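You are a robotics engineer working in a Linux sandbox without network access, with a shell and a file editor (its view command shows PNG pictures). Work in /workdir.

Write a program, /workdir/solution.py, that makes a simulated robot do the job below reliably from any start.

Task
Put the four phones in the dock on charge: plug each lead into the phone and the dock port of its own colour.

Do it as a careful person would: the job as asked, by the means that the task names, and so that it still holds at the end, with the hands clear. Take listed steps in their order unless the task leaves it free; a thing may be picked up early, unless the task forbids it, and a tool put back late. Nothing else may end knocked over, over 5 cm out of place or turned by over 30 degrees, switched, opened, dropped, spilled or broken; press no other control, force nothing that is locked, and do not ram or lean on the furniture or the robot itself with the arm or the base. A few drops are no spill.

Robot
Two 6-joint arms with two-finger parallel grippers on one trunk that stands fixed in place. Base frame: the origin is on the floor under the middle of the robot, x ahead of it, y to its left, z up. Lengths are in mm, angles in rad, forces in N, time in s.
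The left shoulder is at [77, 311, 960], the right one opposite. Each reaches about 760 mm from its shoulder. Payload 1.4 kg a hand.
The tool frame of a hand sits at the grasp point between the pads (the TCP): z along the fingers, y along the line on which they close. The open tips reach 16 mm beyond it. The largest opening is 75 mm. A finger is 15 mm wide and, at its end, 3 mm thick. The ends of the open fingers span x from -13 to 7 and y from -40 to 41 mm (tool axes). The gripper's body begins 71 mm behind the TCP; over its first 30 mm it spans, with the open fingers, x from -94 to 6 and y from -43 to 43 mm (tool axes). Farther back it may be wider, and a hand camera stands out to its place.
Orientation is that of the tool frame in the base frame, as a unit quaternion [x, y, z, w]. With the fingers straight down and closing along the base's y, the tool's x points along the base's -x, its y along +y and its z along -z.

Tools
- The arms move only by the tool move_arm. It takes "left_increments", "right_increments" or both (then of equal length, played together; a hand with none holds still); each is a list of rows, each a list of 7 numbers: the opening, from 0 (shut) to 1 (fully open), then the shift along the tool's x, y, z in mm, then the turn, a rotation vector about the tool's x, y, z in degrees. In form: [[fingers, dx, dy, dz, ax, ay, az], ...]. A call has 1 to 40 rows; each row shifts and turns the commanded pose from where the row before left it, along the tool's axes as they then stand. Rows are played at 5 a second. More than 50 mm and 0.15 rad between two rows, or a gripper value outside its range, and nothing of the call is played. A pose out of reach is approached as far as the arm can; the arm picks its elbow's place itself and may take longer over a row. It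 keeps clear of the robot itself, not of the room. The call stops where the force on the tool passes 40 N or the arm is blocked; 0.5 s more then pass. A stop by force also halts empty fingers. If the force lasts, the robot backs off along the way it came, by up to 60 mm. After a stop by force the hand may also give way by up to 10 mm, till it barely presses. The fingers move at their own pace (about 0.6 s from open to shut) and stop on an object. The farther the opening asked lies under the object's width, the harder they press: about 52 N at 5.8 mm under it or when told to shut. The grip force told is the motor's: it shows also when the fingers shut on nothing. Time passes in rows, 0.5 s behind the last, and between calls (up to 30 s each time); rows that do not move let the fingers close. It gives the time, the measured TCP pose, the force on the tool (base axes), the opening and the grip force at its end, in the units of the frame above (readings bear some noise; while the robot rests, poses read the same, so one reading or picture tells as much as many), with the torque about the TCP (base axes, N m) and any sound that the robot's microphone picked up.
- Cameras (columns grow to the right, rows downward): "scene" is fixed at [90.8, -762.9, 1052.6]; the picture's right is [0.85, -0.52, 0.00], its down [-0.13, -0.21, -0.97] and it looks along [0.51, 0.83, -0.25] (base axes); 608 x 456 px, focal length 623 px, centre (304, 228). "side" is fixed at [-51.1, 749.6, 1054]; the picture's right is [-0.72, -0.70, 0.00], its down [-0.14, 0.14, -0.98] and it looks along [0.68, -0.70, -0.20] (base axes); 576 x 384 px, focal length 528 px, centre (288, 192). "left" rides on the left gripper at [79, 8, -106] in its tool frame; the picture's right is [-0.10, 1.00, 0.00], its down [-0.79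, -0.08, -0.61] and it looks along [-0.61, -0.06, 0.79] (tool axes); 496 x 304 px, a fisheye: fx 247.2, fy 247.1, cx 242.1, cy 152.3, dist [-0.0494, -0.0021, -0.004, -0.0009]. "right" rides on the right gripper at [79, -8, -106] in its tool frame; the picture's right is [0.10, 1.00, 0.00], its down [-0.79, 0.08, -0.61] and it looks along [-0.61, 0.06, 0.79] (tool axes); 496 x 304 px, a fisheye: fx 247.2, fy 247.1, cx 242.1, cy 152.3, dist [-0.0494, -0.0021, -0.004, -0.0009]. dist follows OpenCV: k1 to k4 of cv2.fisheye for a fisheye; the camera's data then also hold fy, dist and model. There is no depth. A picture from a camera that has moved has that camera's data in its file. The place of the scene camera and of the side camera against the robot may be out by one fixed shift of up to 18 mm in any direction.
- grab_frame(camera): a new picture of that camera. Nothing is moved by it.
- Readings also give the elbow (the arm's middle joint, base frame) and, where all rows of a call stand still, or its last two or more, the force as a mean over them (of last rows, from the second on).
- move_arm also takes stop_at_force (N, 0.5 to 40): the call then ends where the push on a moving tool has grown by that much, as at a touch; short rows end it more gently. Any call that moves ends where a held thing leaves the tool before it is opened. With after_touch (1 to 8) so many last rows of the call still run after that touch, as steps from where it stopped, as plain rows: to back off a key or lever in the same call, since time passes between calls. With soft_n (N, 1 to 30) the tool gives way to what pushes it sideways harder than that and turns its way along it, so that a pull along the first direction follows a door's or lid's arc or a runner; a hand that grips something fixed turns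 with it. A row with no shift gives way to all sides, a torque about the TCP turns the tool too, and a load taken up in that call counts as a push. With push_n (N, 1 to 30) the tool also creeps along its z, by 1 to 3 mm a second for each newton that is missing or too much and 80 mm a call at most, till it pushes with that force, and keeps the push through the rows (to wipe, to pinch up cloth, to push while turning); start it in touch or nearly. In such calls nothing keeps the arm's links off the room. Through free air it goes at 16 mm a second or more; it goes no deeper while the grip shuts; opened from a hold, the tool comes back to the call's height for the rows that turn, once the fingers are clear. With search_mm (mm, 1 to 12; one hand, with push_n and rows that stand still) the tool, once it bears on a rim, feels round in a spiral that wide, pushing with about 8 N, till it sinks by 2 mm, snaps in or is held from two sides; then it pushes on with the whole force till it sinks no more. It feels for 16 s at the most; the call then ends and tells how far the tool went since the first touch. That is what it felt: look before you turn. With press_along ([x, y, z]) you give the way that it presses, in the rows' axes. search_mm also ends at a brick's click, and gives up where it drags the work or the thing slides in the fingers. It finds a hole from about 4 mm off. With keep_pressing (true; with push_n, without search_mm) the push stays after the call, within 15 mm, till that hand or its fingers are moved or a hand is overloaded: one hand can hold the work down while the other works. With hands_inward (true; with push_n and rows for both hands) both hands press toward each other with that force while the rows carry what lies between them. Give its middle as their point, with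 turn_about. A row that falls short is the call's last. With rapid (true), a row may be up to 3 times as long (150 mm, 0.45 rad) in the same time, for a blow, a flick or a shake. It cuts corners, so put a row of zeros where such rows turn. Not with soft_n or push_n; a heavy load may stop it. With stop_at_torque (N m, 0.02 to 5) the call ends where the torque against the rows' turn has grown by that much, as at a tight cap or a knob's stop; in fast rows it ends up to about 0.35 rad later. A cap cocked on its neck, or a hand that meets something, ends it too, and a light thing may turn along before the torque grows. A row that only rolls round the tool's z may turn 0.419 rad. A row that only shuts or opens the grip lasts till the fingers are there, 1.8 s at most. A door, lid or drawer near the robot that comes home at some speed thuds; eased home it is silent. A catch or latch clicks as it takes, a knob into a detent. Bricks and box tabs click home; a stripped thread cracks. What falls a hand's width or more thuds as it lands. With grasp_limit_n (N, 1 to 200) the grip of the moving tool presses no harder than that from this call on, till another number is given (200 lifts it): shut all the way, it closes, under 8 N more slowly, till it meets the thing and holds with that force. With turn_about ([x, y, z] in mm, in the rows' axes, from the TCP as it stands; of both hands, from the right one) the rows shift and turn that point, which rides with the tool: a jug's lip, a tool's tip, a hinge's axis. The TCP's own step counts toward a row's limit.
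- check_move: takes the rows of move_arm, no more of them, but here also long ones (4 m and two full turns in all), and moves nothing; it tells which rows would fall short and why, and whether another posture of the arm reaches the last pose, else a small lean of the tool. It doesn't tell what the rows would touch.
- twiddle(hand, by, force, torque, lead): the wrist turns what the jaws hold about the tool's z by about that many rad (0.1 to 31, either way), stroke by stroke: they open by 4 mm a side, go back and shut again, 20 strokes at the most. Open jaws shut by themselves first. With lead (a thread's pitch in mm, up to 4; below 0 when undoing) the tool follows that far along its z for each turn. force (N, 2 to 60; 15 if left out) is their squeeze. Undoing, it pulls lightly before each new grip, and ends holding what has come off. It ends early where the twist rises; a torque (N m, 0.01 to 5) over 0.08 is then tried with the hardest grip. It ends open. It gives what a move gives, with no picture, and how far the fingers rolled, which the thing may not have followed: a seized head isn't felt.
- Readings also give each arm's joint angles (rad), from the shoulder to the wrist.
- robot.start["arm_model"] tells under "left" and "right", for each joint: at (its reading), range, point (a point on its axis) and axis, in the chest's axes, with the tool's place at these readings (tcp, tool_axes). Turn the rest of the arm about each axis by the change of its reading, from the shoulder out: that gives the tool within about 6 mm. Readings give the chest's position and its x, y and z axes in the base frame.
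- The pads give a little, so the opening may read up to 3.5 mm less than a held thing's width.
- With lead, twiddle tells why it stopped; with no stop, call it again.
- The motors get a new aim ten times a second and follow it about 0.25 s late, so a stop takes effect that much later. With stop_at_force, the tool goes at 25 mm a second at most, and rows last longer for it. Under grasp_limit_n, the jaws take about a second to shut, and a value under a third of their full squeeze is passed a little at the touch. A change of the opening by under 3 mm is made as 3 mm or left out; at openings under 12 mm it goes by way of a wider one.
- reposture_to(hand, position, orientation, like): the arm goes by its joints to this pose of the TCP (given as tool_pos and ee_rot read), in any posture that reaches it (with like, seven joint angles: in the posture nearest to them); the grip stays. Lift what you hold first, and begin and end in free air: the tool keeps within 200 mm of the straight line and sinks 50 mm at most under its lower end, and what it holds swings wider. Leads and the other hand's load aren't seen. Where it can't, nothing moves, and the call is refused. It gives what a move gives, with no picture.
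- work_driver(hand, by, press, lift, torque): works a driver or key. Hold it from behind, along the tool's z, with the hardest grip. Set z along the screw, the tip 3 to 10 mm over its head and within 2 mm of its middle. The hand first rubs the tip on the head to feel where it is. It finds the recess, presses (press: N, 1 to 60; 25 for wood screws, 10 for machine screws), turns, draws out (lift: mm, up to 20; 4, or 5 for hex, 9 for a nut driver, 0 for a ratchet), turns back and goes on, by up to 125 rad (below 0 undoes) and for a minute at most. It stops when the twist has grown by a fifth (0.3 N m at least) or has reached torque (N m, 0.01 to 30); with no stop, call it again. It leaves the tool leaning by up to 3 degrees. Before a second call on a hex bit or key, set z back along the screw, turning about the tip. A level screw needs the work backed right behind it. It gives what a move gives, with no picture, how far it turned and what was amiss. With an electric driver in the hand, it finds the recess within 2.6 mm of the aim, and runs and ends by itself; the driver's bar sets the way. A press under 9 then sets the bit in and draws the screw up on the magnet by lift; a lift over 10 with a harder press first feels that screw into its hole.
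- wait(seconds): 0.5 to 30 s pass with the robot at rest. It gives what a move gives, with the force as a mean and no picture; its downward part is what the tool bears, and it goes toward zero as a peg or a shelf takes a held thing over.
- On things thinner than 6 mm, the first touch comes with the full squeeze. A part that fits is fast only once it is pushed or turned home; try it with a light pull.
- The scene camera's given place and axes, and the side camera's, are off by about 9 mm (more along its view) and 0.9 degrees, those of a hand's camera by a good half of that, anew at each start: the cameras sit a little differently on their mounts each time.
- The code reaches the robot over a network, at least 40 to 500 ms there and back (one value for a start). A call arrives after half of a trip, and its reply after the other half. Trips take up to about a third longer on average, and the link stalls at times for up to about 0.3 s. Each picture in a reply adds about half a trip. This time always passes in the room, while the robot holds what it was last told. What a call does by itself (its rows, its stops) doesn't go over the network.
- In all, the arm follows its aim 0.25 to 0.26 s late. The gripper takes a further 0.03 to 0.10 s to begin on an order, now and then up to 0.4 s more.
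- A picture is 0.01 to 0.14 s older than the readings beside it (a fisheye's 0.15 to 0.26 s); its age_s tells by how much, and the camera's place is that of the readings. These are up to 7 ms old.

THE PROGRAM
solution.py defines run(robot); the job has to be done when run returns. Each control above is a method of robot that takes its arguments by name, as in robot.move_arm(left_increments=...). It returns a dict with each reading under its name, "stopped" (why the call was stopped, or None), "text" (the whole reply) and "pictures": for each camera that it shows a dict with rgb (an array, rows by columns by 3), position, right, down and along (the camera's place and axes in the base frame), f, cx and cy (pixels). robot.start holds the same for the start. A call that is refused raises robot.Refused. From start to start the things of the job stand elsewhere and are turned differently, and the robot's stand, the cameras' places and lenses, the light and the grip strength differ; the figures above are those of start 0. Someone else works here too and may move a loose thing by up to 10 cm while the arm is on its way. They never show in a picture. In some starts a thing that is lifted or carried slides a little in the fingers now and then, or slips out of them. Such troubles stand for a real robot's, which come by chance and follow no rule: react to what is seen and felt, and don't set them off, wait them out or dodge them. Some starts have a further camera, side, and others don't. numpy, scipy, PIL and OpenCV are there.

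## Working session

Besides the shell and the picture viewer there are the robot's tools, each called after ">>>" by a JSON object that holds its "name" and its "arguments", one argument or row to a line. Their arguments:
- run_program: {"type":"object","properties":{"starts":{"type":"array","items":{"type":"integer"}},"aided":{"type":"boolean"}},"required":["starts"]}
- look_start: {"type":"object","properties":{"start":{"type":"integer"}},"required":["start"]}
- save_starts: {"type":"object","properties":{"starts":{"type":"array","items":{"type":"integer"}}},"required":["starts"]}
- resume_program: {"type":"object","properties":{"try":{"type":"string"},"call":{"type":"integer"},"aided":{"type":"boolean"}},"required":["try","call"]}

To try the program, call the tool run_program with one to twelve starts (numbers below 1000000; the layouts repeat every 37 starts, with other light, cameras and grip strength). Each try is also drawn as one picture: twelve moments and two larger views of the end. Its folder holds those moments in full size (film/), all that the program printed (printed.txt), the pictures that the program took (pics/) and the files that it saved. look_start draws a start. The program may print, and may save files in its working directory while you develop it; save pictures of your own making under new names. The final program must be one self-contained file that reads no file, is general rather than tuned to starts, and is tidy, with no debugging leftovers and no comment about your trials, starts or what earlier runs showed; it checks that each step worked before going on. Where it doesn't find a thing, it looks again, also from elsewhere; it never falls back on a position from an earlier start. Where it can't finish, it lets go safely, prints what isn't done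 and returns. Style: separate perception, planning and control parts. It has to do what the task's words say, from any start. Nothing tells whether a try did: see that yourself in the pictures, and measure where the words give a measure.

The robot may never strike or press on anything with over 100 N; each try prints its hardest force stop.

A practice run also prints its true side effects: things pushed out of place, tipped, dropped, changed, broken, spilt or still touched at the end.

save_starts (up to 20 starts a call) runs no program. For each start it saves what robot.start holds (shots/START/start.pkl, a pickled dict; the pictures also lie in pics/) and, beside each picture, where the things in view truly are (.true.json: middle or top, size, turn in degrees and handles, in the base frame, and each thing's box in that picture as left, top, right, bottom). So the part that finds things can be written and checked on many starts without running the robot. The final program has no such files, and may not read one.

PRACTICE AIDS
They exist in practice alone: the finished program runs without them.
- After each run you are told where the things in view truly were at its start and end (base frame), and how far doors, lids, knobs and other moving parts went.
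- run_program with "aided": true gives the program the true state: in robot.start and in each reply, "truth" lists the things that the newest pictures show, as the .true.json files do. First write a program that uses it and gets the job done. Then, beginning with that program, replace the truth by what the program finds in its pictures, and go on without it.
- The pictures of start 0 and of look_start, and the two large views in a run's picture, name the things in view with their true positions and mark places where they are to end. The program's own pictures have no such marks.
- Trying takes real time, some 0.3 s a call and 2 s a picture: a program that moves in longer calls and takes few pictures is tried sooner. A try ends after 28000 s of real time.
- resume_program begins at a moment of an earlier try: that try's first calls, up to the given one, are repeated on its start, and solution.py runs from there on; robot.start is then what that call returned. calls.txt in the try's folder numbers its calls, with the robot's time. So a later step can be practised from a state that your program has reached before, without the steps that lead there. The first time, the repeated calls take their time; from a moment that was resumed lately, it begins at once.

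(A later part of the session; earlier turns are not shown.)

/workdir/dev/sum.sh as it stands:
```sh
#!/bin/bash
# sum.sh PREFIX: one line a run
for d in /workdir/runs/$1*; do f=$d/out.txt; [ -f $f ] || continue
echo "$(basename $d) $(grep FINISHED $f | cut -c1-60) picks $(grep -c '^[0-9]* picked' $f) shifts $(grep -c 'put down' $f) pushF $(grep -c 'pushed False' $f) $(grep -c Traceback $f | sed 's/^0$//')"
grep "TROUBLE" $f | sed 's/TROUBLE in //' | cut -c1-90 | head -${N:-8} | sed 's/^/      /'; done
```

>>> {"name": "run_program", "arguments": {
  "starts": [111,112,113,114,115,116,117,118,119,120,121,122],
  "aided": true
}}

```text
start 111: the program ran to its end; ended at 1074 s after 719 calls; force stops 0; side effects: none; picture: runs/068_start111/film.png
truly, at the start (base frame, mm): yellow lead middle [561.0, 348.0, 722.0]; wide yellow plug middle [623.0, 411.0, 724.0], turned -58.0 degrees; slim yellow plug middle [645.0, 376.0, 724.0], turned -58.0 degrees; purple lead middle [439.0, 256.0, 722.0]; wide purple plug middle [526.0, 267.0, 724.0], turned -96.0 degrees; slim purple plug middle [522.0, 226.0, 724.0], turned -96.0 degrees; green lead middle [677.0, -238.0, 722.0]; wide green plug middle [758.0, -202.0, 724.0], turned -80.0 degrees; slim green plug middle [765.0, -243.0, 724.0], turned -80.0 degrees; orange lead middle [518.0, -383.0, 722.0]; wide orange plug middle [590.0, -331.0, 724.0], turned -68.0 degrees; slim orange plug middle [606.0, -370.0, 724.0], turned -68.0 degrees; yellow phone middle [572.0, 124.0, 771.0], turned -94.0 degrees; purple phone middle [567.0, 42.0, 771.0], turned -94.0 degrees; green phone middle [562.0, -40.0, 771.0], turned -94.0 degrees; charging dock middle [568.0, 1.0, 748.0], turned -94.0 degrees
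truly, at the end (base frame, mm): yellow lead middle [412.0, 147.0, 736.0]; wide yellow plug middle [494.0, 170.0, 742.0], turned -94.0 degrees; slim yellow plug middle [491.0, 129.0, 771.0], turned -94.0 degrees; purple lead middle [407.0, 67.0, 734.0]; wide purple plug middle [488.0, 88.0, 742.0], turned -94.0 degrees; slim purple plug middle [485.0, 48.0, 771.0], turned -94.0 degrees; green lead middle [404.0, -58.0, 736.0]; wide green plug middle [478.0, -76.0, 742.0], turned -95.0 degrees; slim green plug middle [481.0, -35.0, 771.0], turned -93.0 degrees; orange lead middle [397.0, -133.0, 737.0]; wide orange plug middle [473.0, -158.0, 742.0], turned -94.0 degrees; slim orange plug middle [476.0, -118.0, 771.0], turned -94.0 degrees; yellow phone middle [573.0, 124.0, 771.0], turned -94.0 degrees; curing lamp key middle [745.0, 290.0, 784.0], slid to -0.0 (shut 0.0, open 2.0); ultraviolet curing lamp middle [745.0, 330.0, 752.0], turned -90.0 degrees; orange phone middle [558.0, -123.0, 771.0], turned -94.0 degrees
truly, parts that move: curing lamp key slides from 0 (shut) to 2 (open) mm: -0 at the start, -0 to -0 on the way, -0 at the end; new phone battery pull tab turns from -9 (shut) to 180 (open) degrees: -9 at the start, -9 to -9 on the way, -9 at the end
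Setback: the plug would not go in.

start 112: the program ran to its end; ended at 1106 s after 744 calls; force stops 0; side effects: none; picture: runs/068_start112/film.png
truly, at the start (base frame, mm): yellow lead middle [418.0, 467.0, 722.0]; wide yellow plug middle [506.0, 459.0, 724.0], turned -109.0 degrees; slim yellow plug middle [493.0, 419.0, 724.0], turned -109.0 degrees; purple lead middle [523.0, 345.0, 722.0]; wide purple plug middle [611.0, 342.0, 724.0], turned -106.0 degrees; slim purple plug middle [600.0, 302.0, 724.0], turned -106.0 degrees; green lead middle [495.0, -142.0, 722.0]; wide green plug middle [582.0, -158.0, 724.0], turned -114.0 degrees; slim green plug middle [565.0, -196.0, 724.0], turned -114.0 degrees; orange lead middle [439.0, -253.0, 722.0]; wide orange plug middle [520.0, -287.0, 724.0], turned -127.0 degrees; slim orange plug middle [495.0, -321.0, 724.0], turned -127.0 degrees; yellow phone middle [536.0, 197.0, 771.0], turned -87.0 degrees; purple phone middle [539.0, 115.0, 771.0], turned -87.0 degrees; charging dock middle [545.0, 74.0, 749.0], turned -87.0 degrees; green phone middle [543.0, 33.0, 771.0], turned -87.0 degrees
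truly, at the end (base frame, mm): yellow lead middle [372.0, 222.0, 735.0]; wide yellow plug middle [451.0, 252.0, 742.0], turned -88.0 degrees; slim yellow plug middle [454.0, 210.0, 771.0], turned -88.0 degrees; purple lead middle [376.0, 141.0, 735.0]; wide purple plug middle [455.0, 170.0, 742.0], turned -88.0 degrees; slim purple plug middle [456.0, 130.0, 771.0], turned -88.0 degrees; green lead middle [383.0, 20.0, 741.0]; wide green plug middle [462.0, 6.0, 742.0], turned -88.0 degrees; slim green plug middle [460.0, 46.0, 771.0], turned -87.0 degrees; orange lead middle [386.0, -61.0, 742.0]; wide orange plug middle [465.0, -76.0, 742.0], turned -88.0 degrees; slim orange plug middle [464.0, -35.0, 771.0], turned -87.0 degrees; yellow phone middle [536.0, 213.0, 771.0], turned -88.0 degrees; curing lamp key middle [695.0, 340.0, 784.0], slid to -0.0 (shut 0.0, open 2.0); ultraviolet curing lamp middle [695.0, 380.0, 752.0], turned -90.0 degrees; microfibre cloth middle [696.0, -277.0, 723.0], its own corners [[765.0, -344.0, 723.0], [761.0, -214.0, 725.0], [631.0, -212.0, 723.0], [635.0, -342.0, 723.0]], 100% lying open
truly, parts that move: curing lamp key slides from 0 (shut) to 2 (open) mm: -0 at the start, -0 to -0 on the way, -0 at the end

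start 113: the program ran to its end; ended at 1008 s after 652 calls; force stops 0; side effects: none; picture: runs/068_start113/film.png
truly, at the start (base frame, mm): yellow lead middle [398.0, 293.0, 722.0]; wide yellow plug middle [489.0, 299.0, 725.0], turned -99.0 degrees; slim yellow plug middle [476.0, 253.0, 724.0], turned -103.0 degrees; purple lead middle [513.0, 277.0, 722.0]; wide purple plug middle [598.0, 260.0, 724.0], turned -115.0 degrees; slim purple plug middle [582.0, 221.0, 724.0], turned -116.0 degrees; green lead middle [400.0, -300.0, 722.0]; wide green plug middle [486.0, -284.0, 724.0], turned -93.0 degrees; slim green plug middle [484.0, -326.0, 724.0], turned -93.0 degrees; orange lead middle [514.0, -338.0, 722.0]; wide orange plug middle [595.0, -314.0, 724.0], turned -127.0 degrees; slim orange plug middle [570.0, -348.0, 724.0], turned -127.0 degrees; yellow phone middle [501.0, 93.0, 771.0], turned -84.0 degrees; purple phone middle [509.0, 11.0, 771.0], turned -84.0 degrees; charging dock middle [516.0, -29.0, 748.0], turned -84.0 degrees; green phone middle [517.0, -70.0, 771.0], turned -84.0 degrees
truly, at the end (base frame, mm): yellow lead middle [338.0, 91.0, 735.0]; wide yellow plug middle [415.0, 126.0, 742.0], turned -84.0 degrees; slim yellow plug middle [420.0, 85.0, 771.0], turned -84.0 degrees; purple lead middle [346.0, 12.0, 734.0]; wide purple plug middle [424.0, 44.0, 742.0], turned -84.0 degrees; slim purple plug middle [427.0, 4.0, 771.0], turned -84.0 degrees; green lead middle [367.0, -128.0, 743.0]; wide green plug middle [440.0, -119.0, 742.0], turned -85.0 degrees; slim green plug middle [436.0, -79.0, 771.0], turned -84.0 degrees; orange lead middle [371.0, -203.0, 749.0]; wide orange plug middle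 [448.0, -201.0, 742.0], turned -85.0 degrees; slim orange plug middle [444.0, -161.0, 771.0], turned -84.0 degrees; orange phone middle [526.0, -152.0, 771.0], turned -84.0 degrees; microfibre cloth middle [696.0, -377.0, 723.0], its own corners [[765.0, -444.0, 723.0], [761.0, -314.0, 725.0], [631.0, -312.0, 723.0], [635.0, -442.0, 723.0]], 100% lying open; yellow phone middle [501.0, 93.0, 771.0], turned -84.0 degrees; green phone middle [518.0, -71.0, 771.0], turned -84.0 degrees
truly, parts that move: curing lamp key slides from 0 (shut) to 2 (open) mm: -0 at the start, -0 to -0 on the way, -0 at the end
Setback: the fingers did not meet the bench.

start 114: the program ran to its end; ended at 1016 s after 639 calls; force stops 0; side effects: none; picture: runs/068_start114/film.png
truly, at the start (base frame, mm): yellow lead middle [345.0, 436.0, 722.0]; wide yellow plug middle [424.0, 474.0, 724.0], turned -78.0 degrees; slim yellow plug middle [433.0, 433.0, 724.0], turned -78.0 degrees; purple lead middle [410.0, 351.0, 722.0]; wide purple plug middle [494.0, 377.0, 724.0], turned -86.0 degrees; slim purple plug middle [497.0, 336.0, 724.0], turned -86.0 degrees; green lead middle [414.0, -127.0, 722.0]; wide green plug middle [497.0, -98.0, 724.0], turned -85.0 degrees; slim green plug middle [502.0, -140.0, 724.0], turned -85.0 degrees; orange lead middle [282.0, -249.0, 722.0]; wide orange plug middle [346.0, -189.0, 724.0], turned -61.0 degrees; slim orange plug middle [367.0, -226.0, 724.0], turned -61.0 degrees; orange phone middle [435.0, -1.0, 771.0], turned -93.0 degrees; green phone middle [439.0, 81.0, 771.0], turned -93.0 degrees; yellow phone middle [447.0, 245.0, 771.0], turned -93.0 degrees; purple phone middle [443.0, 163.0, 771.0],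 turned -93.0 degrees
truly, at the end (base frame, mm): yellow lead middle [284.0, 268.0, 738.0]; wide yellow plug middle [367.0, 290.0, 742.0], turned -93.0 degrees; slim yellow plug middle [365.0, 249.0, 771.0], turned -93.0 degrees; purple lead middle [281.0, 186.0, 737.0]; wide purple plug middle [363.0, 208.0, 742.0], turned -93.0 degrees; slim purple plug middle [362.0, 167.0, 771.0], turned -93.0 degrees; green lead middle [281.0, 42.0, 745.0]; wide green plug middle [356.0, 44.0, 742.0], turned -93.0 degrees; slim green plug middle [355.0, 84.0, 771.0], turned -91.0 degrees; orange lead middle [275.0, -16.0, 741.0]; wide orange plug middle [352.0, -38.0, 742.0], turned -93.0 degrees; slim orange plug middle [354.0, 3.0, 771.0], turned -93.0 degrees; curing lamp key middle [595.0, 390.0, 784.0], slid to -0.0 (shut 0.0, open 2.0); yellow phone middle [448.0, 245.0, 771.0], turned -93.0 degrees; ultraviolet curing lamp middle [595.0, 430.0, 752.0], turned -90.0 degrees; green circuit board middle [575.0, 280.0, 721.0], turned 85.0 degrees
truly, parts that move: curing lamp key slides from 0 (shut) to 2 (open) mm: -0 at the start, -0 to -0 on the way, -0 at the end

start 115: the program ran to its end; ended at 1134 s after 718 calls; force stops 0; side effects: none; picture: runs/068_start115/film.png
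truly, at the start (base frame, mm): yellow lead middle [379.0, 282.0, 722.0]; wide yellow plug middle [443.0, 343.0, 724.0], turned -60.0 degrees; slim yellow plug middle [464.0, 306.0, 724.0], turned -60.0 degrees; purple lead middle [459.0, 269.0, 725.0]; wide purple plug middle [543.0, 299.0, 724.0], turned -87.0 degrees; slim purple plug middle [545.0, 257.0, 724.0], turned -87.0 degrees; green lead middle [395.0, -234.0, 722.0]; wide green plug middle [479.0, -209.0, 724.0], turned -87.0 degrees; slim green plug middle [482.0, -251.0, 724.0], turned -87.0 degrees; orange lead middle [334.0, -331.0, 722.0]; wide orange plug middle [414.0, -293.0, 724.0], turned -79.0 degrees; slim orange plug middle [422.0, -334.0, 724.0], turned -79.0 degrees; orange phone middle [437.0, -104.0, 771.0], turned -99.0 degrees; green phone middle [450.0, -23.0, 771.0], turned -99.0 degrees; charging dock middle [459.0, 17.0, 748.0], turned -99.0 degrees; purple phone middle [462.0, 58.0, 771.0], turned -99.0 degrees
truly, at the end (base frame, mm): yellow lead middle [316.0, 178.0, 736.0]; wide yellow plug middle [400.0, 192.0, 742.0], turned -99.0 degrees; slim yellow plug middle [394.0, 152.0, 771.0], turned -99.0 degrees; purple lead middle [304.0, 99.0, 737.0]; wide purple plug middle [388.0, 111.0, 742.0], turned -99.0 degrees; slim purple plug middle [381.0, 72.0, 771.0], turned -99.0 degrees; green lead middle [289.0, -20.0, 738.0]; wide green plug middle [363.0, -51.0, 742.0], turned -99.0 degrees; slim green plug middle [369.0, -11.0, 771.0], turned -99.0 degrees; orange lead middle [277.0, -100.0, 733.0]; wide orange plug middle [350.0, -132.0, 742.0], turned -99.0 degrees; slim orange plug middle [354.0, -92.0, 770.0], turned -98.0 degrees; curing lamp key middle [645.0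, 290.0, 784.0], slid to -0.0 (shut 0.0, open 2.0); yellow phone middle [475.0, 139.0, 771.0], turned -99.0 degrees; ultraviolet curing lamp middle [645.0, 330.0, 752.0], turned -90.0 degrees; green circuit board middle [625.0, 180.0, 721.0], turned 85.0 degrees
truly, parts that move: curing lamp key slides from 0 (shut) to 2 (open) mm: -0 at the start, -0 to -0 on the way, -0 at the end
Setback: the plug would not go in.

start 116: the program ran to its end; ended at 1220 s after 666 calls; force stops 0; side effects: none; picture: runs/068_start116/film.png
truly, at the start (base frame, mm): yellow lead middle [327.0, 364.0, 722.0]; wide yellow plug middle [392.0, 424.0, 724.0], turned -61.0 degrees; slim yellow plug middle [413.0, 387.0, 724.0], turned -61.0 degrees; purple lead middle [479.0, 288.0, 722.0]; wide purple plug middle [565.0, 308.0, 724.0], turned -91.0 degrees; slim purple plug middle [564.0, 266.0, 724.0], turned -91.0 degrees; green lead middle [543.0, -187.0, 723.0]; wide green plug middle [622.0, -152.0, 724.0], turned -77.0 degrees; slim green plug middle [632.0, -193.0, 724.0], turned -77.0 degrees; orange lead middle [464.0, -200.0, 722.0]; wide orange plug middle [550.0, -178.0, 724.0], turned -90.0 degrees; slim orange plug middle [550.0, -220.0, 724.0], turned -89.0 degrees; ultraviolet curing lamp plug middle [640.0, 608.0, 805.0], turned 0.0 degrees; teal phone middle [665.0, -440.0, 724.0], turned 86.0 degrees
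truly, at the end (base frame, mm): yellow lead middle [328.0, 195.0, 737.0]; wide yellow plug middle [409.0, 220.0, 742.0], turned -92.0 degrees; slim yellow plug middle [408.0, 179.0, 771.0], turned -91.0 degrees; purple lead middle [326.0, 114.0, 735.0]; wide purple plug middle [407.0, 138.0, 742.0], turned -92.0 degrees; slim purple plug middle [406.0, 98.0, 771.0], turned -91.0 degrees; green lead middle [325.0, -8.0, 740.0]; wide green plug middle [403.0, -26.0, 742.0], turned -92.0 degrees; slim green plug middle [404.0, 14.0, 771.0], turned -91.0 degrees; orange lead middle [323.0, -90.0, 741.0]; wide orange plug middle [401.0, -108.0, 742.0], turned -92.0 degrees; slim orange plug middle [402.0, -67.0, 771.0], turned -91.0 degrees; yellow phone middle [491.0, 177.0, 771.0], turned -91.0 degrees; curing lamp key middle [645.0, 340.0, 784.0], slid to -0.0 (shut 0.0, open 2.0); ultraviolet curing lamp middle [645.0, 380.0, 752.0], turned -90.0 degrees; microfibre cloth middle [646.0, -277.0, 723.0], its own corners [[715.0, -344.0, 723.0], [711.0, -214.0, 725.0], [581.0, -213.0, 723.0], [585.0, -342.0, 723.0]], 100% lying open
truly, parts that move: curing lamp key slides from 0 (shut) to 2 (open) mm: -0 at the start, -0 to -0 on the way, -0 at the end; new phone battery pull tab turns from -9 (shut) to 180 (open) degrees: -9 at the start, -9 to -9 on the way, -9 at the end

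start 117: the program ran to its end; ended at 1007 s after 589 calls; force stops 0; side effects: none; picture: runs/068_start117/film.png
truly, at the start (base frame, mm): yellow lead middle [341.0, 428.0, 722.0]; wide yellow plug middle [429.0, 422.0, 724.0], turned -108.0 degrees; slim yellow plug middle [416.0, 381.0, 724.0], turned -108.0 degrees; purple lead middle [308.0, 339.0, 722.0]; wide purple plug middle [395.0, 330.0, 724.0], turned -110.0 degrees; slim purple plug middle [381.0, 290.0, 724.0], turned -110.0 degrees; green lead middle [326.0, -182.0, 722.0]; wide green plug middle [412.0, -164.0, 724.0], turned -92.0 degrees; slim green plug middle [411.0, -206.0, 724.0], turned -92.0 degrees; orange lead middle [448.0, -219.0, 722.0]; wide orange plug middle [511.0, -152.0, 724.0], turned -75.0 degrees; slim orange plug middle [523.0, -193.0, 724.0], turned -75.0 degrees; yellow phone middle [437.0, 192.0, 771.0], turned -89.0 degrees; purple phone middle [439.0, 110.0, 771.0], turned -89.0 degrees; charging dock middle [443.0, 69.0, 748.0], turned -89.0 degrees; green phone middle [440.0, 28.0, 771.0], turned -89.0 degrees
truly, at the end (base frame, mm): yellow lead middle [275.0, 204.0, 736.0]; wide yellow plug middle [355.0, 232.0, 742.0], turned -89.0 degrees; slim yellow plug middle [356.0, 191.0, 771.0], turned -89.0 degrees; purple lead middle [276.0, 122.0, 735.0]; wide purple plug middle [356.0, 150.0, 742.0], turned -89.0 degrees; slim purple plug middle [357.0, 110.0, 771.0], turned -89.0 degrees; green lead middle [281.0, 3.0, 741.0]; wide green plug middle [359.0, -14.0, 742.0], turned -89.0 degrees; slim green plug middle [359.0, 26.0, 771.0], turned -89.0 degrees; orange lead middle [282.0, -86.0, 744.0]; wide orange plug middle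 [361.0, -96.0, 742.0], turned -89.0 degrees; slim orange plug middle [360.0, -55.0, 771.0], turned -89.0 degrees; yellow phone middle [438.0, 192.0, 771.0], turned -89.0 degrees; curing lamp key middle [595.0, 340.0, 784.0], slid to -0.0 (shut 0.0, open 2.0); ultraviolet curing lamp middle [595.0, 380.0, 752.0], turned -90.0 degrees; microfibre cloth middle [596.0, -277.0, 723.0], its own corners [[665.0, -344.0, 723.0], [661.0, -214.0, 725.0], [531.0, -213.0, 723.0], [535.0, -342.0, 723.0]], 100% lying open
truly, parts that move: curing lamp key slides from 0 (shut) to 2 (open) mm: -0 at the start, -0 to -0 on the way, -0 at the end

start 118: the program ran to its end; ended at 914 s after 571 calls; force stops 0; side effects: none; picture: runs/068_start118/film.png
truly, at the start (base frame, mm): yellow lead middle [501.0, 459.0, 722.0]; wide yellow plug middle [589.0, 454.0, 724.0], turned -108.0 degrees; slim yellow plug middle [577.0, 413.0, 724.0], turned -108.0 degrees; purple lead middle [427.0, 392.0, 722.0]; wide purple plug middle [514.0, 382.0, 724.0], turned -110.0 degrees; slim purple plug middle [500.0, 343.0, 724.0], turned -110.0 degrees; green lead middle [675.0, -97.0, 722.0]; wide green plug middle [761.0, -77.0, 724.0], turned -91.0 degrees; slim green plug middle [761.0, -119.0, 724.0], turned -91.0 degrees; orange lead middle [455.0, -267.0, 722.0]; wide orange plug middle [522.0, -210.0, 724.0], turned -63.0 degrees; slim orange plug middle [541.0, -247.0, 724.0], turned -63.0 degrees; yellow phone middle [562.0, 242.0, 771.0], turned -87.0 degrees; purple phone middle [566.0, 160.0, 771.0], turned -87.0 degrees; charging dock middle [571.0, 119.0, 748.0], turned -87.0 degrees; green phone middle [570.0, 78.0, 771.0], turned -87.0 degrees
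truly, at the end (base frame, mm): yellow lead middle [399.0, 248.0, 735.0]; wide yellow plug middle [478.0, 279.0, 742.0], turned -87.0 degrees; slim yellow plug middle [480.0, 239.0, 771.0], turned -87.0 degrees; purple lead middle [404.0, 167.0, 734.0]; wide purple plug middle [482.0, 197.0, 742.0], turned -87.0 degrees; slim purple plug middle [484.0, 157.0, 771.0], turned -87.0 degrees; green lead middle [412.0, 51.0, 739.0]; wide green plug middle [491.0, 33.0, 742.0], turned -87.0 degrees; slim green plug middle [489.0, 74.0, 771.0], turned -87.0 degrees; orange lead middle [416.0, -31.0, 739.0]; wide orange plug middle [495.0, -49.0, 742.0], turned -87.0 degrees; slim orange plug middle [493.0, -8.0, 771.0], turned -87.0 degrees; yellow phone middle [562.0, 242.0, 771.0], turned -87.0 degrees; curing lamp key middle [745.0, 390.0, 784.0], slid to -0.0 (shut 0.0, open 2.0); ultraviolet curing lamp middle [745.0, 430.0, 752.0], turned -90.0 degrees; microfibre cloth middle [746.0, -227.0, 723.0], its own corners [[815.0, -294.0, 723.0], [811.0, -164.0, 725.0], [681.0, -162.0, 723.0], [685.0, -292.0, 723.0]], 100% lying open
truly, parts that move: curing lamp key slides from 0 (shut) to 2 (open) mm: -0 at the start, -0 to -0 on the way, -0 at the end

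start 119: the program ran to its end; ended at 908 s after 625 calls; force stops 0; side effects: none; picture: runs/068_start119/film.png
truly, at the start (base frame, mm): yellow lead middle [391.0, 366.0, 722.0]; wide yellow plug middle [469.0, 405.0, 724.0], turned -77.0 degrees; slim yellow plug middle [479.0, 365.0, 724.0], turned -78.0 degrees; purple lead middle [465.0, 314.0, 722.0]; wide purple plug middle [553.0, 307.0, 724.0], turned -108.0 degrees; slim purple plug middle [540.0, 267.0, 724.0], turned -108.0 degrees; green lead middle [541.0, -241.0, 726.0]; wide green plug middle [614.0, -191.0, 724.0], turned -70.0 degrees; slim green plug middle [629.0, -231.0, 724.0], turned -70.0 degrees; orange lead middle [461.0, -240.0, 722.0]; wide orange plug middle [546.0, -264.0, 724.0], turned -119.0 degrees; slim orange plug middle [526.0, -301.0, 724.0], turned -119.0 degrees; ultraviolet curing lamp plug middle [640.0, 558.0, 805.0], turned 0.0 degrees; orange phone middle [471.0, -101.0, 771.0], turned -95.0 degrees
truly, at the end (base frame, mm): yellow lead middle [333.0, 174.0, 737.0]; wide yellow plug middle [416.0, 193.0, 742.0], turned -95.0 degrees; slim yellow plug middle [413.0, 153.0, 771.0], turned -95.0 degrees; purple lead middle [326.0, 93.0, 736.0]; wide purple plug middle [409.0, 111.0, 742.0], turned -95.0 degrees; slim purple plug middle [405.0, 71.0, 771.0], turned -95.0 degrees; green lead middle [317.0, -34.0, 743.0]; wide green plug middle [393.0, -53.0, 742.0], turned -95.0 degrees; slim green plug middle [397.0, -13.0, 771.0], turned -95.0 degrees; orange lead middle [310.0, -108.0, 740.0]; wide orange plug middle [386.0, -134.0, 742.0], turned -95.0 degrees; slim orange plug middle [390.0, -94.0, 771.0], turned -95.0 degrees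; curing lamp key middle [645.0, 290.0, 784.0], slid to -0.0 (shut 0.0, open 2.0); ultraviolet curing lamp middle [645.0, 330.0, 752.0], turned -90.0 degrees; yellow phone middle [494.0, 145.0, 771.0], turned -96.0 degrees; orange phone middle [472.0, -101.0, 771.0], turned -95.0 degrees
truly, parts that move: curing lamp key slides from 0 (shut) to 2 (open) mm: -0 at the start, -0 to -0 on the way, -0 at the end

start 120: the program ran to its end; ended at 250 s after 196 calls; force stops 2, the hardest at 40 N; side effects: none; picture: runs/068_start120/film.png
truly, at the start (base frame, mm): yellow lead middle [468.0, 382.0, 722.0]; wide yellow plug middle [544.0, 425.0, 724.0], turned -74.0 degrees; slim yellow plug middle [556.0, 384.0, 724.0], turned -74.0 degrees; purple lead middle [388.0, 310.0, 722.0]; wide purple plug middle [476.0, 307.0, 724.0], turned -106.0 degrees; slim purple plug middle [465.0, 266.0, 724.0], turned -106.0 degrees; green lead middle [461.0, -181.0, 722.0]; wide green plug middle [547.0, -167.0, 724.0], turned -94.0 degrees; slim green plug middle [545.0, -208.0, 724.0], turned -94.0 degrees; orange lead middle [360.0, -283.0, 722.0]; wide orange plug middle [441.0, -247.0, 724.0], turned -80.0 degrees; slim orange plug middle [448.0, -288.0, 724.0], turned -80.0 degrees; yellow phone middle [514.0, 168.0, 771.0], turned -90.0 degrees; purple phone middle [513.0, 86.0, 771.0], turned -90.0 degrees; charging dock middle [516.0, 45.0, 748.0], turned -90.0 degrees; green phone middle [512.0, 4.0, 771.0], turned -90.0 degrees
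truly, at the end (base frame, mm): yellow lead middle [468.0, 382.0, 722.0]; wide yellow plug middle [544.0, 425.0, 724.0], turned -74.0 degrees; slim yellow plug middle [556.0, 384.0, 724.0], turned -74.0 degrees; purple lead middle [349.0, 103.0, 739.0]; wide purple plug middle [431.0, 128.0, 742.0], turned -90.0 degrees; slim purple plug middle [431.0, 88.0, 771.0], turned -91.0 degrees; green lead middle [461.0, -181.0, 722.0]; wide green plug middle [547.0, -167.0, 724.0], turned -94.0 degrees; slim green plug middle [545.0, -208.0, 724.0], turned -94.0 degrees; orange lead middle [360.0, -283.0, 722.0]; wide orange plug middle [441.0, -247.0, 724.0], turned -80.0 degrees; slim orange plug middle [448.0, -288.0, 724.0], turned -80.0 degrees; curing lamp key middle [645.0, 340.0, 784.0], slid to -0.0 (shut 0.0, open 2.0); ultraviolet curing lamp middle [645.0, 380.0, 752.0], turned -90.0 degrees; yellow phone middle [514.0, 168.0, 771.0], turned -90.0 degrees; microfibre cloth middle [646.0, -277.0, 723.0], its own corners [[715.0, -344.0, 723.0], [711.0, -214.0, 725.0], [581.0, -213.0, 723.0], [585.0, -342.0, 723.0]], 100% lying open
truly, parts that move: curing lamp key slides from 0 (shut) to 2 (open) mm: -0 at the start, -0 to -0 on the way, -0 at the end
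Setback: the right arm was held up.
Giving up: the right arm was held up.
Not done: the wide plug of the yellow lead is not in its port.
Not done: the slim plug of the yellow lead is not in its port.
Not done: the wide plug of the purple lead is not in its port.
Not done: the wide plug of the green lead is not in its port.
Not done: the slim plug of the green lead is not in its port.
Not done: the wide plug of the orange lead is not in its port.
Not done: the slim plug of the orange lead is not in its port.

start 121: the program ran to its end; ended at 994 s after 624 calls; force stops 0; side effects: none; picture: runs/068_start121/film.png
truly, at the start (base frame, mm): yellow lead middle [439.0, 393.0, 722.0]; wide yellow plug middle [527.0, 392.0, 724.0], turned -104.0 degrees; slim yellow plug middle [517.0, 351.0, 724.0], turned -104.0 degrees; purple lead middle [444.0, 279.0, 722.0]; wide purple plug middle [531.0, 293.0, 724.0], turned -94.0 degrees; slim purple plug middle [528.0, 251.0, 724.0], turned -94.0 degrees; green lead middle [424.0, -238.0, 722.0]; wide green plug middle [509.0, -215.0, 724.0], turned -88.0 degrees; slim green plug middle [511.0, -257.0, 724.0], turned -88.0 degrees; orange lead middle [457.0, -322.0, 722.0]; wide orange plug middle [542.0, -300.0, 724.0], turned -89.0 degrees; slim orange plug middle [543.0, -342.0, 724.0], turned -89.0 degrees; orange phone middle [501.0, -126.0, 771.0], turned -88.0 degrees; green phone middle [498.0, -44.0, 771.0], turned -88.0 degrees; purple phone middle [496.0, 38.0, 771.0], turned -88.0 degrees; yellow phone middle [493.0, 120.0, 771.0], turned -88.0 degrees
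truly, at the end (base frame, mm): yellow lead middle [330.0, 129.0, 736.0]; wide yellow plug middle [410.0, 159.0, 742.0], turned -88.0 degrees; slim yellow plug middle [411.0, 118.0, 771.0], turned -88.0 degrees; purple lead middle [332.0, 49.0, 737.0]; wide purple plug middle [413.0, 77.0, 742.0], turned -88.0 degrees; slim purple plug middle [413.0, 37.0, 771.0], turned -88.0 degrees; green lead middle [340.0, -83.0, 742.0]; wide green plug middle [418.0, -88.0, 742.0], turned -89.0 degrees; slim green plug middle [417.0, -48.0, 771.0], turned -87.0 degrees; orange lead middle [342.0, -158.0, 743.0]; wide orange plug middle [420.0, -170.0, 742.0], turned -88.0 degrees; slim orange plug middle [419.0, -129.0, 771.0], turned -88.0 degrees; orange phone middle [502.0, -126.0, 771.0], turned -88.0 degrees; yellow phone middle [494.0, 120.0, 771.0], turned -88.0 degrees; curing lamp key middle [645.0, 290.0, 784.0], slid to -0.0 (shut 0.0, open 2.0); ultraviolet curing lamp middle [645.0, 330.0, 752.0], turned -90.0 degrees
truly, parts that move: curing lamp key slides from 0 (shut) to 2 (open) mm: -0 at the start, -0 to -0 on the way, -0 at the end

start 122: the program ran to its end; ended at 1127 s after 745 calls; force stops 0; side effects: none; picture: runs/068_start122/film.png
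truly, at the start (base frame, mm): yellow lead middle [355.0, 371.0, 722.0]; wide yellow plug middle [443.0, 375.0, 724.0], turned -101.0 degrees; slim yellow plug middle [435.0, 333.0, 724.0], turned -101.0 degrees; purple lead middle [360.0, 288.0, 722.0]; wide purple plug middle [448.0, 296.0, 724.0], turned -99.0 degrees; slim purple plug middle [442.0, 255.0, 724.0], turned -99.0 degrees; green lead middle [376.0, -296.0, 723.0]; wide green plug middle [442.0, -233.0, 724.0], turned -60.0 degrees; slim green plug middle [452.0, -264.0, 725.0], turned -48.0 degrees; orange lead middle [442.0, -337.0, 724.0]; wide orange plug middle [530.0, -329.0, 724.0], turned -98.0 degrees; slim orange plug middle [523.0, -371.0, 724.0], turned -99.0 degrees; yellow phone middle [470.0, 127.0, 771.0], turned -82.0 degrees; purple phone middle [482.0, 45.0, 771.0], turned -82.0 degrees; orange phone middle [505.0, -117.0, 771.0], turned -82.0 degrees; green phone middle [494.0, -36.0, 771.0], turned -82.0 degrees
truly, at the end (base frame, mm): yellow lead middle [308.0, 117.0, 733.0]; wide yellow plug middle [383.0, 156.0, 742.0], turned -82.0 degrees; slim yellow plug middle [389.0, 115.0, 771.0], turned -82.0 degrees; purple lead middle [319.0, 38.0, 735.0]; wide purple plug middle [395.0, 74.0, 742.0], turned -82.0 degrees; slim purple plug middle [401.0, 35.0, 771.0], turned -82.0 degrees; green lead middle [365.0, -115.0, 745.0]; wide green plug middle [418.0, -88.0, 742.0], turned -82.0 degrees; slim green plug middle [413.0, -49.0, 771.0], turned -81.0 degrees; orange lead middle [353.0, -165.0, 743.0]; wide orange plug middle [430.0, -169.0, 742.0], turned -82.0 degrees; slim orange plug middle [425.0, -129.0, 771.0], turned -82.0 degrees; orange phone middle [506.0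, -117.0, 771.0], turned -82.0 degrees; microfibre cloth middle [646.0, -327.0, 723.0], its own corners [[715.0, -394.0, 723.0], [711.0, -264.0, 725.0], [581.0, -263.0, 723.0], [585.0, -392.0, 723.0]], 100% lying open; yellow phone middle [470.0, 127.0, 771.0], turned -82.0 degrees; ultraviolet curing lamp middle [645.0, 330.0, 752.0], turned -90.0 degrees
truly, parts that move: curing lamp key slides from 0 (shut) to 2 (open) mm: -0 at the start, -0 to -0 on the way, -0 at the end
Setback: the grip closed to 1.9 mm on the slim plug.
```

```bash
cd /workdir; bash dev/sum.sh 068; tail -45 runs/068_start120/out.txt | cut -c1-220
```

```text
068_start111 FINISHED 8 calls 719 clock 1074.3 picks 9 shifts 2 pushF 0 
      251 insert the plug would not go in
068_start112 FINISHED 8 calls 744 clock 1106.3 picks 9 shifts 1 pushF 0 
068_start113 FINISHED 8 calls 652 clock 1007.6 picks 9 shifts 1 pushF 0 
      71 touch_bench the fingers did not meet the bench
068_start114 FINISHED 8 calls 639 clock 1015.9 picks 10 shifts 2 pushF 0 
068_start115 FINISHED 8 calls 718 clock 1133.7 picks 9 shifts 1 pushF 1 
      224 insert the plug would not go in
068_start116 FINISHED 8 calls 666 clock 1219.8 picks 9 shifts 1 pushF 0 
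068_start117 FINISHED 8 calls 589 clock 1007.0 picks 8 shifts 0 pushF 0 
068_start118 FINISHED 8 calls 571 clock 913.6 picks 8 shifts 0 pushF 0 
068_start119 FINISHED 8 calls 625 clock 907.8 picks 8 shifts 0 pushF 1 
068_start120 FINISHED 1 calls 196 clock 250.3 picks 2 shifts 0 pushF 0 
      183 advance the right arm was held up
      190 recover the right arm was held up
068_start121 FINISHED 8 calls 624 clock 994.0 picks 9 shifts 1 pushF 0 
068_start122 FINISHED 8 calls 745 clock 1126.9 picks 8 shifts 3 pushF 0 
      481 close_on the grip closed to 1.9 mm on the slim plug
66 takers llllrrrr
frozen job066 at call 66
   69 plugs purple [('slim', array([ 32., 218.,   4., -17.]), 0.85, 293), ('wide', array([ 44., 260.,   5., -16.]), 0.94, 288)]
   70 grip [ 14. 223.   0. -17. -30.   0.] 27.0
   72 plugs purple [('slim', array([ 33., 217.,   3., -16.]), 0.79, 180), ('wide', array([ 45., 258.,   3., -16.]), 0.79, 182)]
   81 touch [ 12.7 222.6   1.  -15.7 -30.1  -0.2] aim [ 12.8 222.6] [-5.4 -0.1  8.1]
83 picked slim w 11.8 [-0.7 -1.   0.1] (0.88, 0.88)
   84 carry [array([ 32., 217., 130.]), array([-14., 221., 317.]), array([-15., 221., 293.]), array([-23., 162., 260.]), array([-32.,  97., 205.]), array([-39.,  48., 130.]), array([-21.,  41.,  72.]), array([-21.,  41.,
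94 hold [  65.8 -166.2   47.5   -0.    -9.4   -0.3] [ 3.2  0.7 26.3]
   95 in hand [-0.  -0.1  0. ] (array([-33.,  42.,  32.]), -1, 90)
   100 lined up [-1.7  0.2 -0.4  0.  -0.1  0.1] (259, 0.92) [-2.2  0.7  1.1] (array([-21.,  42.,  50.]), -1, 91)
       102 tip~ [-1.2  0.6 -0.2] F [-4.   0.3  2.7]
       104 tip [ 1.1  0.   0.2 -0.   0.3 -0.3] F [-6.5 -1.6  1.6] (array([-18.,  42.,  51.]), -1, 90)
       106 tip [ 2.3  0.1  0.3  0.1  0.1 -0.1] F [-11.2   0.1   0.5] (array([-17.,  42.,  51.]), -1, 90)
       108 tip [ 2.8  0.4  0.2  0.1  0.3 -0.1] F [-14.   -0.5   2.8] (array([-16.,  42.,  51.]), -1, 90)
       110 tip [ 3.2  0.4  0.3  0.2  0.5 -0.2] F [-15.6  -0.4   1.6] (array([-16.,  42.,  51.]), -1, 90)
       111 heard: snap
   112 pushed True [-3.8  2.1  5.4] (array([-13.,  43.,  51.]), -1, 90)
     look 124 left [ -9.  41. 112.   0.  10.   0.] [-0.4 -0.7  4.2 -0.1  0.5 -0.1] (206, 0.83)
124 seated slim purple -0.2 (1.0, 1.0) {'wide': (array([-25., 221.,   4.]), 51, 90), 'slim': (array([-13.,  43.,  51.]), -1, 90)}
frozen job124 at call 124
   127 plugs purple [('wide', array([-19., 232.,   5.,  53.]), 0.95, 305)]
   128 grip [-33. 215.   0.  53. -30.  -0.] 30.0
   130 plugs purple [('wide', array([-18., 231.,   4.,  52.]), 0.92, 183)]
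   136 touch [-33.8 213.5   1.2  51.3 -30.2   0.7] aim [-33.2 212.2] [-1.3 -1.3  8.3]
138 picked wide w 14.8 [ 0.6 -1.2  0.5] (1.0, 1.0)
   139 carry [array([-19., 231.,  72.]), array([-23., 123.,  72.]), array([-23., 123.,  22.])]
149 hold [ 65.8 -85.2  46.1  -0.2  -9.1  -0.5] [ 2.9  2.2 26.1]
   150 in hand [-0.1 -0.3  0. ] (array([-35., 125.,  22.]), -1, 90)
   165 lined up [-1.5  0.3  0.1 -0.1  0.  -0. ] (157, 0.95) [ 0.5 -0.6 -0.1] (array([-23.,  83.,  22.]), -1, 91)
       167 tip~ [-0.6  0.1  0. ] F [-2.5  1.5  4.2]
       169 tip~ [ 0.6  0.8 -0.5] F [-2.9  0.   5.6]
       171 tip~ [ 1.4  1.  -0.5] F [-5.6  1.9  7.2]
       173 tip [ 2.3 -0.2  0.  -0.2 -0.2  0.1] F [-8.4 -0.3  4. ] (array([-19.,  83.,  22.]), -1, 91)
       175 tip [ 4.1 -0.2  0.2  0.2 -0.   0.2] F [-11.    0.5   4.9] (array([-17.,  83.,  22.]), -1, 90)
       177 tip [ 4.8 -0.1  0.1  0.2  0.5  0. ] F [-17.4  -0.9   3.7] (array([-17.,  83.,  22.]), 0, 90)
       178 heard: snap
   179 pushed True [-3.2  2.2  6. ] (array([-13.,  83.,  22.]), -1, 91)
   !! 183 stopped in row 7 (right hand): the force on the tool passed its limit at 40 N (the readings are from after the stop); the commanded pose is now the measured one []
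183 TROUBLE in advance the right arm was held up
-- recover
   !! 190 stopped in row 3 (right hand): the force on the tool passed its limit at 40 N (the readings are from after the stop); the commanded pose is now the measured one []
190 TROUBLE in recover the right arm was held up
FINISHED 1 calls 196 clock 250.3
time 197.2114713191986
```

```bash
cd /workdir; sed -n '176,197p' runs/068_start120/calls.txt | cut -c1-260; ls runs/068_start120/ runs/068_start120/film | tr '\n' ' ' | cut -c1-1500
```

```text
176 223.3 s move_arm
177 223.3 s grab_frame
178 224.8 s move_arm
179 228.5 s move_arm
180 229.9 s move_arm
181 232.4 s move_arm
182 232.5 s check_move
183 235.2 s move_arm
184 235.3 s check_move
185 237.4 s move_arm
186 237.5 s check_move
187 240.6 s move_arm
188 241.4 s reposture_to
189 241.4 s check_move
190 242.8 s move_arm
191 243.5 s reposture_to
192 243.6 s check_move
193 246.1 s move_arm
194 246.2 s check_move
195 249.5 s move_arm
196 250.3 s reposture_to
runs/068_start120/: 011_left.pkl 014_left.pkl 017_left.pkl 020_left.pkl 031_right.pkl 034_right.pkl 037_right.pkl 040_right.pkl 045_left.pkl 048_left.pkl 053_right.pkl 056_right.pkl 069_left.pkl 072_left.pkl 082_left.pkl 091_right.pkl 095_left.pkl 098_left.pkl 100_left.pkl 104_left.pkl 106_left.pkl 108_left.pkl 110_left.pkl 124_left.pkl 127_left.pkl 130_left.pkl 137_left.pkl 144_right.pkl 150_left.pkl 153_left.pkl 157_left.pkl 161_left.pkl 165_left.pkl 173_left.pkl 175_left.pkl 177_left.pkl calls.txt film film.png job042.pkl job050.pkl job066.pkl job124.pkl out.txt pics printed.txt solution.py  runs/068_start120/film: 00_0s.png 01_18s.png 02_35s.png 03_53s.png 04_69s.png 05_89s.png 06_107s.png 07_130s.png 08_154s.png 09_188s.png 10_222s.png 11_250s.png 
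```

View /workdir/runs/068_start120/film.png

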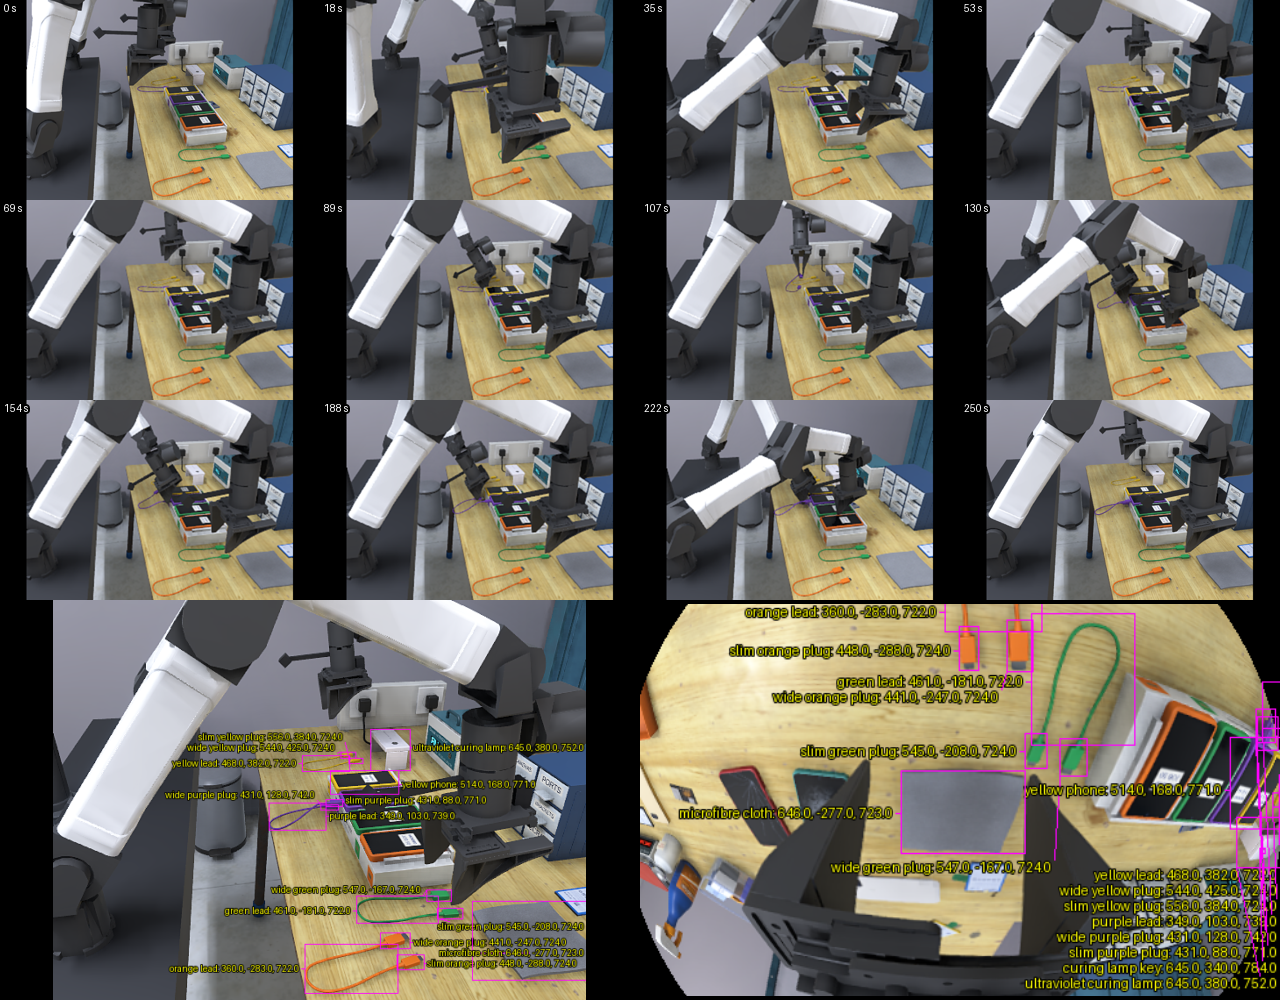

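```bash
cd /workdir; cat > solution.py <<'E'
import numpy as np
def run(robot):
    print(robot.start['text'])
    for c in ('scene','right','left'): robot.grab_frame(camera=c)
    for k in range(8):
        r=robot.move_arm(right_increments=[[0,0,0,-4,0,0,0]]*2)
        print(r['stopped'],r['right_tool_pos'],r['right_force'],r['right_ft_torque'],r['left_force'],r['right_joint angles'])
E
```

```text
(no output)
```

>>> {"name": "resume_program", "arguments": {
  "try": "068_start120",
  "call": 183,
  "aided": true
}}

```text
start 120: the program ran to its end; ended at 243 s after 11 calls; force stops 4, the hardest at 40 N; side effects: none; picture: runs/069_start120/film.png
truly, at the start (base frame, mm): yellow lead middle [468.0, 382.0, 722.0]; wide yellow plug middle [544.0, 425.0, 724.0], turned -74.0 degrees; slim yellow plug middle [556.0, 384.0, 724.0], turned -74.0 degrees; purple lead middle [388.0, 310.0, 722.0]; wide purple plug middle [476.0, 307.0, 724.0], turned -106.0 degrees; slim purple plug middle [465.0, 266.0, 724.0], turned -106.0 degrees; green lead middle [461.0, -181.0, 722.0]; wide green plug middle [547.0, -167.0, 724.0], turned -94.0 degrees; slim green plug middle [545.0, -208.0, 724.0], turned -94.0 degrees; orange lead middle [360.0, -283.0, 722.0]; wide orange plug middle [441.0, -247.0, 724.0], turned -80.0 degrees; slim orange plug middle [448.0, -288.0, 724.0], turned -80.0 degrees; yellow phone middle [514.0, 168.0, 771.0], turned -90.0 degrees; purple phone middle [513.0, 86.0, 771.0], turned -90.0 degrees; charging dock middle [516.0, 45.0, 748.0], turned -90.0 degrees; green phone middle [512.0, 4.0, 771.0], turned -90.0 degrees
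truly, at the end (base frame, mm): yellow lead middle [468.0, 382.0, 722.0]; wide yellow plug middle [544.0, 425.0, 724.0], turned -74.0 degrees; slim yellow plug middle [556.0, 384.0, 724.0], turned -74.0 degrees; purple lead middle [349.0, 103.0, 739.0]; wide purple plug middle [431.0, 128.0, 742.0], turned -90.0 degrees; slim purple plug middle [431.0, 88.0, 771.0], turned -91.0 degrees; green lead middle [461.0, -181.0, 722.0]; wide green plug middle [547.0, -167.0, 724.0], turned -94.0 degrees; slim green plug middle [545.0, -208.0, 724.0], turned -94.0 degrees; orange lead middle [360.0, -283.0, 722.0]; wide orange plug middle [441.0, -247.0, 724.0], turned -80.0 degrees; slim orange plug middle [448.0, -288.0, 724.0], turned -80.0 degrees; orange phone middle [512.0, -78.0, 771.0], turned -90.0 degrees; green phone middle [512.0, 4.0, 771.0], turned -90.0 degrees; purple phone middle [513.0, 87.0, 771.0], turned -91.0 degrees; yellow phone middle [514.0, 168.0, 771.0], turned -90.0 degrees
8]
left_ee_rot: [0.006, 0.954, -0.025, 0.3]
left_force: [-0.1, 0.6, 0.4]
left_mean force: [-1.06, 0.49, 1.28]
left_ft_torque: [0.0, 0.04, -0.02]
left_gripper_width: 23.8
left_grasp_force: 0.0
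left_joint angles: [0.525, 0.534, 0.0, 2.196, -0.154, 1.813, 0.44]
left_elbow: [193.9, 223.0, 1186.8]
right_tool_pos: [510.0, -21.5, 828.3]
right_ee_rot: [0.005, 0.994, 0.002, 0.112]
right_force: [3.9, 1.3, 0.1]
right_mean force: [-9.95, -6.5, -1.2]
right_ft_torque: [-0.05, 0.06, -0.01]
right_gripper_width: 0.0
right_grasp_force: 0.0
right_joint angles: [0.546, 1.223, 0.0, 0.496, 1.229, 1.684, 0.546]
right_elbow: [288.9, -160.1, 1050.1]
right joints allow a turn about the tool's z of: [1.396, -0.175]
chest position: [-0.0, 0.1, 960.2]
chest axes: [[1.0, 0.0, 0.0], [0.0, 1.0, 0.0], [0.0, 0.0, 1.0]]
stops so far: 1, the hardest at 40 N
stopped in row 7 (right hand): the force on the tool passed its limit at 40 N (the readings are from after the stop); the commanded pose is now the measured one
None [509.2, -21.2, 838.3] [-4.0, -3.8, 0.3] [0.03, 0.0, 0.01] [1.4, 0.2, 0.9] [0.548, 1.196, 0.0, 0.513, 1.229, 1.684, 0.546]
None [505.4, -21.6, 845.1] [7.8, 3.2, -0.3] [-0.01, 0.02, 0.02] [1.7, -1.5, 0.6] [0.552, 1.183, 0.0, 0.51, 1.251, 1.684, 0.548]
None [510.4, -17.9, 851.2] [-5.3, -4.2, -6.1] [0.12, -0.18, 0.04] [0.8, -1.3, 1.5] [0.552, 1.183, 0.0, 0.487, 1.246, 1.684, 0.548]
stopped in row 2 (right hand): the force on the tool passed its limit at 40 N (the readings are from after the stop); the commanded pose is now the measured one [511.8, -16.8, 846.9] [6.9, 4.4, -1.7] [0.0, -0.01, -0.01] [0.4, 0.9, -1.1] [0.553, 1.189, 0.0, 0.492, 1.232, 1.684, 0.548]
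None [511.4, -16.5, 859.4] [-5.1, -2.8, -0.7] [0.07, -0.05, -0.01] [0.6, -0.5, -0.2] [0.553, 1.166, 0.0, 0.489, 1.246, 1.686, 0.548]
stopped in row 2 (right hand): the force on the tool passed its limit at 40 N (the readings are from after the stop); the commanded pose is now the measured one [511.4, -16.5, 854.5] [5.8, 4.0, 0.1] [-0.01, -0.03, -0.02] [1.8, -0.8, -0.4] [0.553, 1.173, 0.0, 0.494, 1.239, 1.684, 0.548]
None [512.2, -15.1, 863.0] [0.1, 0.4, -2.7] [0.04, -0.16, 0.01] [-0.3, 0.1, -0.3] [0.555, 1.162, 0.0, 0.483, 1.246, 1.686, 0.548]
stopped in row 2 (right hand): the force on the tool passed its limit at 40 N (the readings are from after the stop); the commanded pose is now the measured one [511.7, -14.5, 864.8] [7.1, 4.4, 1.5] [-0.02, 0.02, 0.05] [0.3, -0.5, 0.0] [0.557, 1.154, 0.0, 0.494, 1.241, 1.686, 0.548]
```

```bash
cd /workdir; ls runs/069_start120/pics | head; python3 - <<'E'
import pickle,glob,numpy as np
s=pickle.load(open('shots/9/start.pkl','rb'))
print(np.round(s['arm_model']['right']['range'],2).tolist())
import cv2
fs=sorted(glob.glob('runs/069_start120/pics/*.png'))[-3:]
ims=[cv2.imread(f) for f in fs]; print(fs)
H=max(i.shape[0] for i in ims)
cv2.imwrite('v/a.png',np.hstack([cv2.copyMakeBorder(i,0,H-i.shape[0],0,0,0) for i in ims]))
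E
```

```text
215_scene.json
215_scene.png
216_right.json
216_right.png
217_left.json
217_left.png
[[-2.58, 3.02], [-1.54, 2.06], [0.0, 0.0], [0.03, 3.05], [-1.54, 1.54], [0.03, 3.11], [-2.06, 2.06]]
['runs/069_start120/pics/215_scene.png', 'runs/069_start120/pics/216_right.png', 'runs/069_start120/pics/217_left.png']
```

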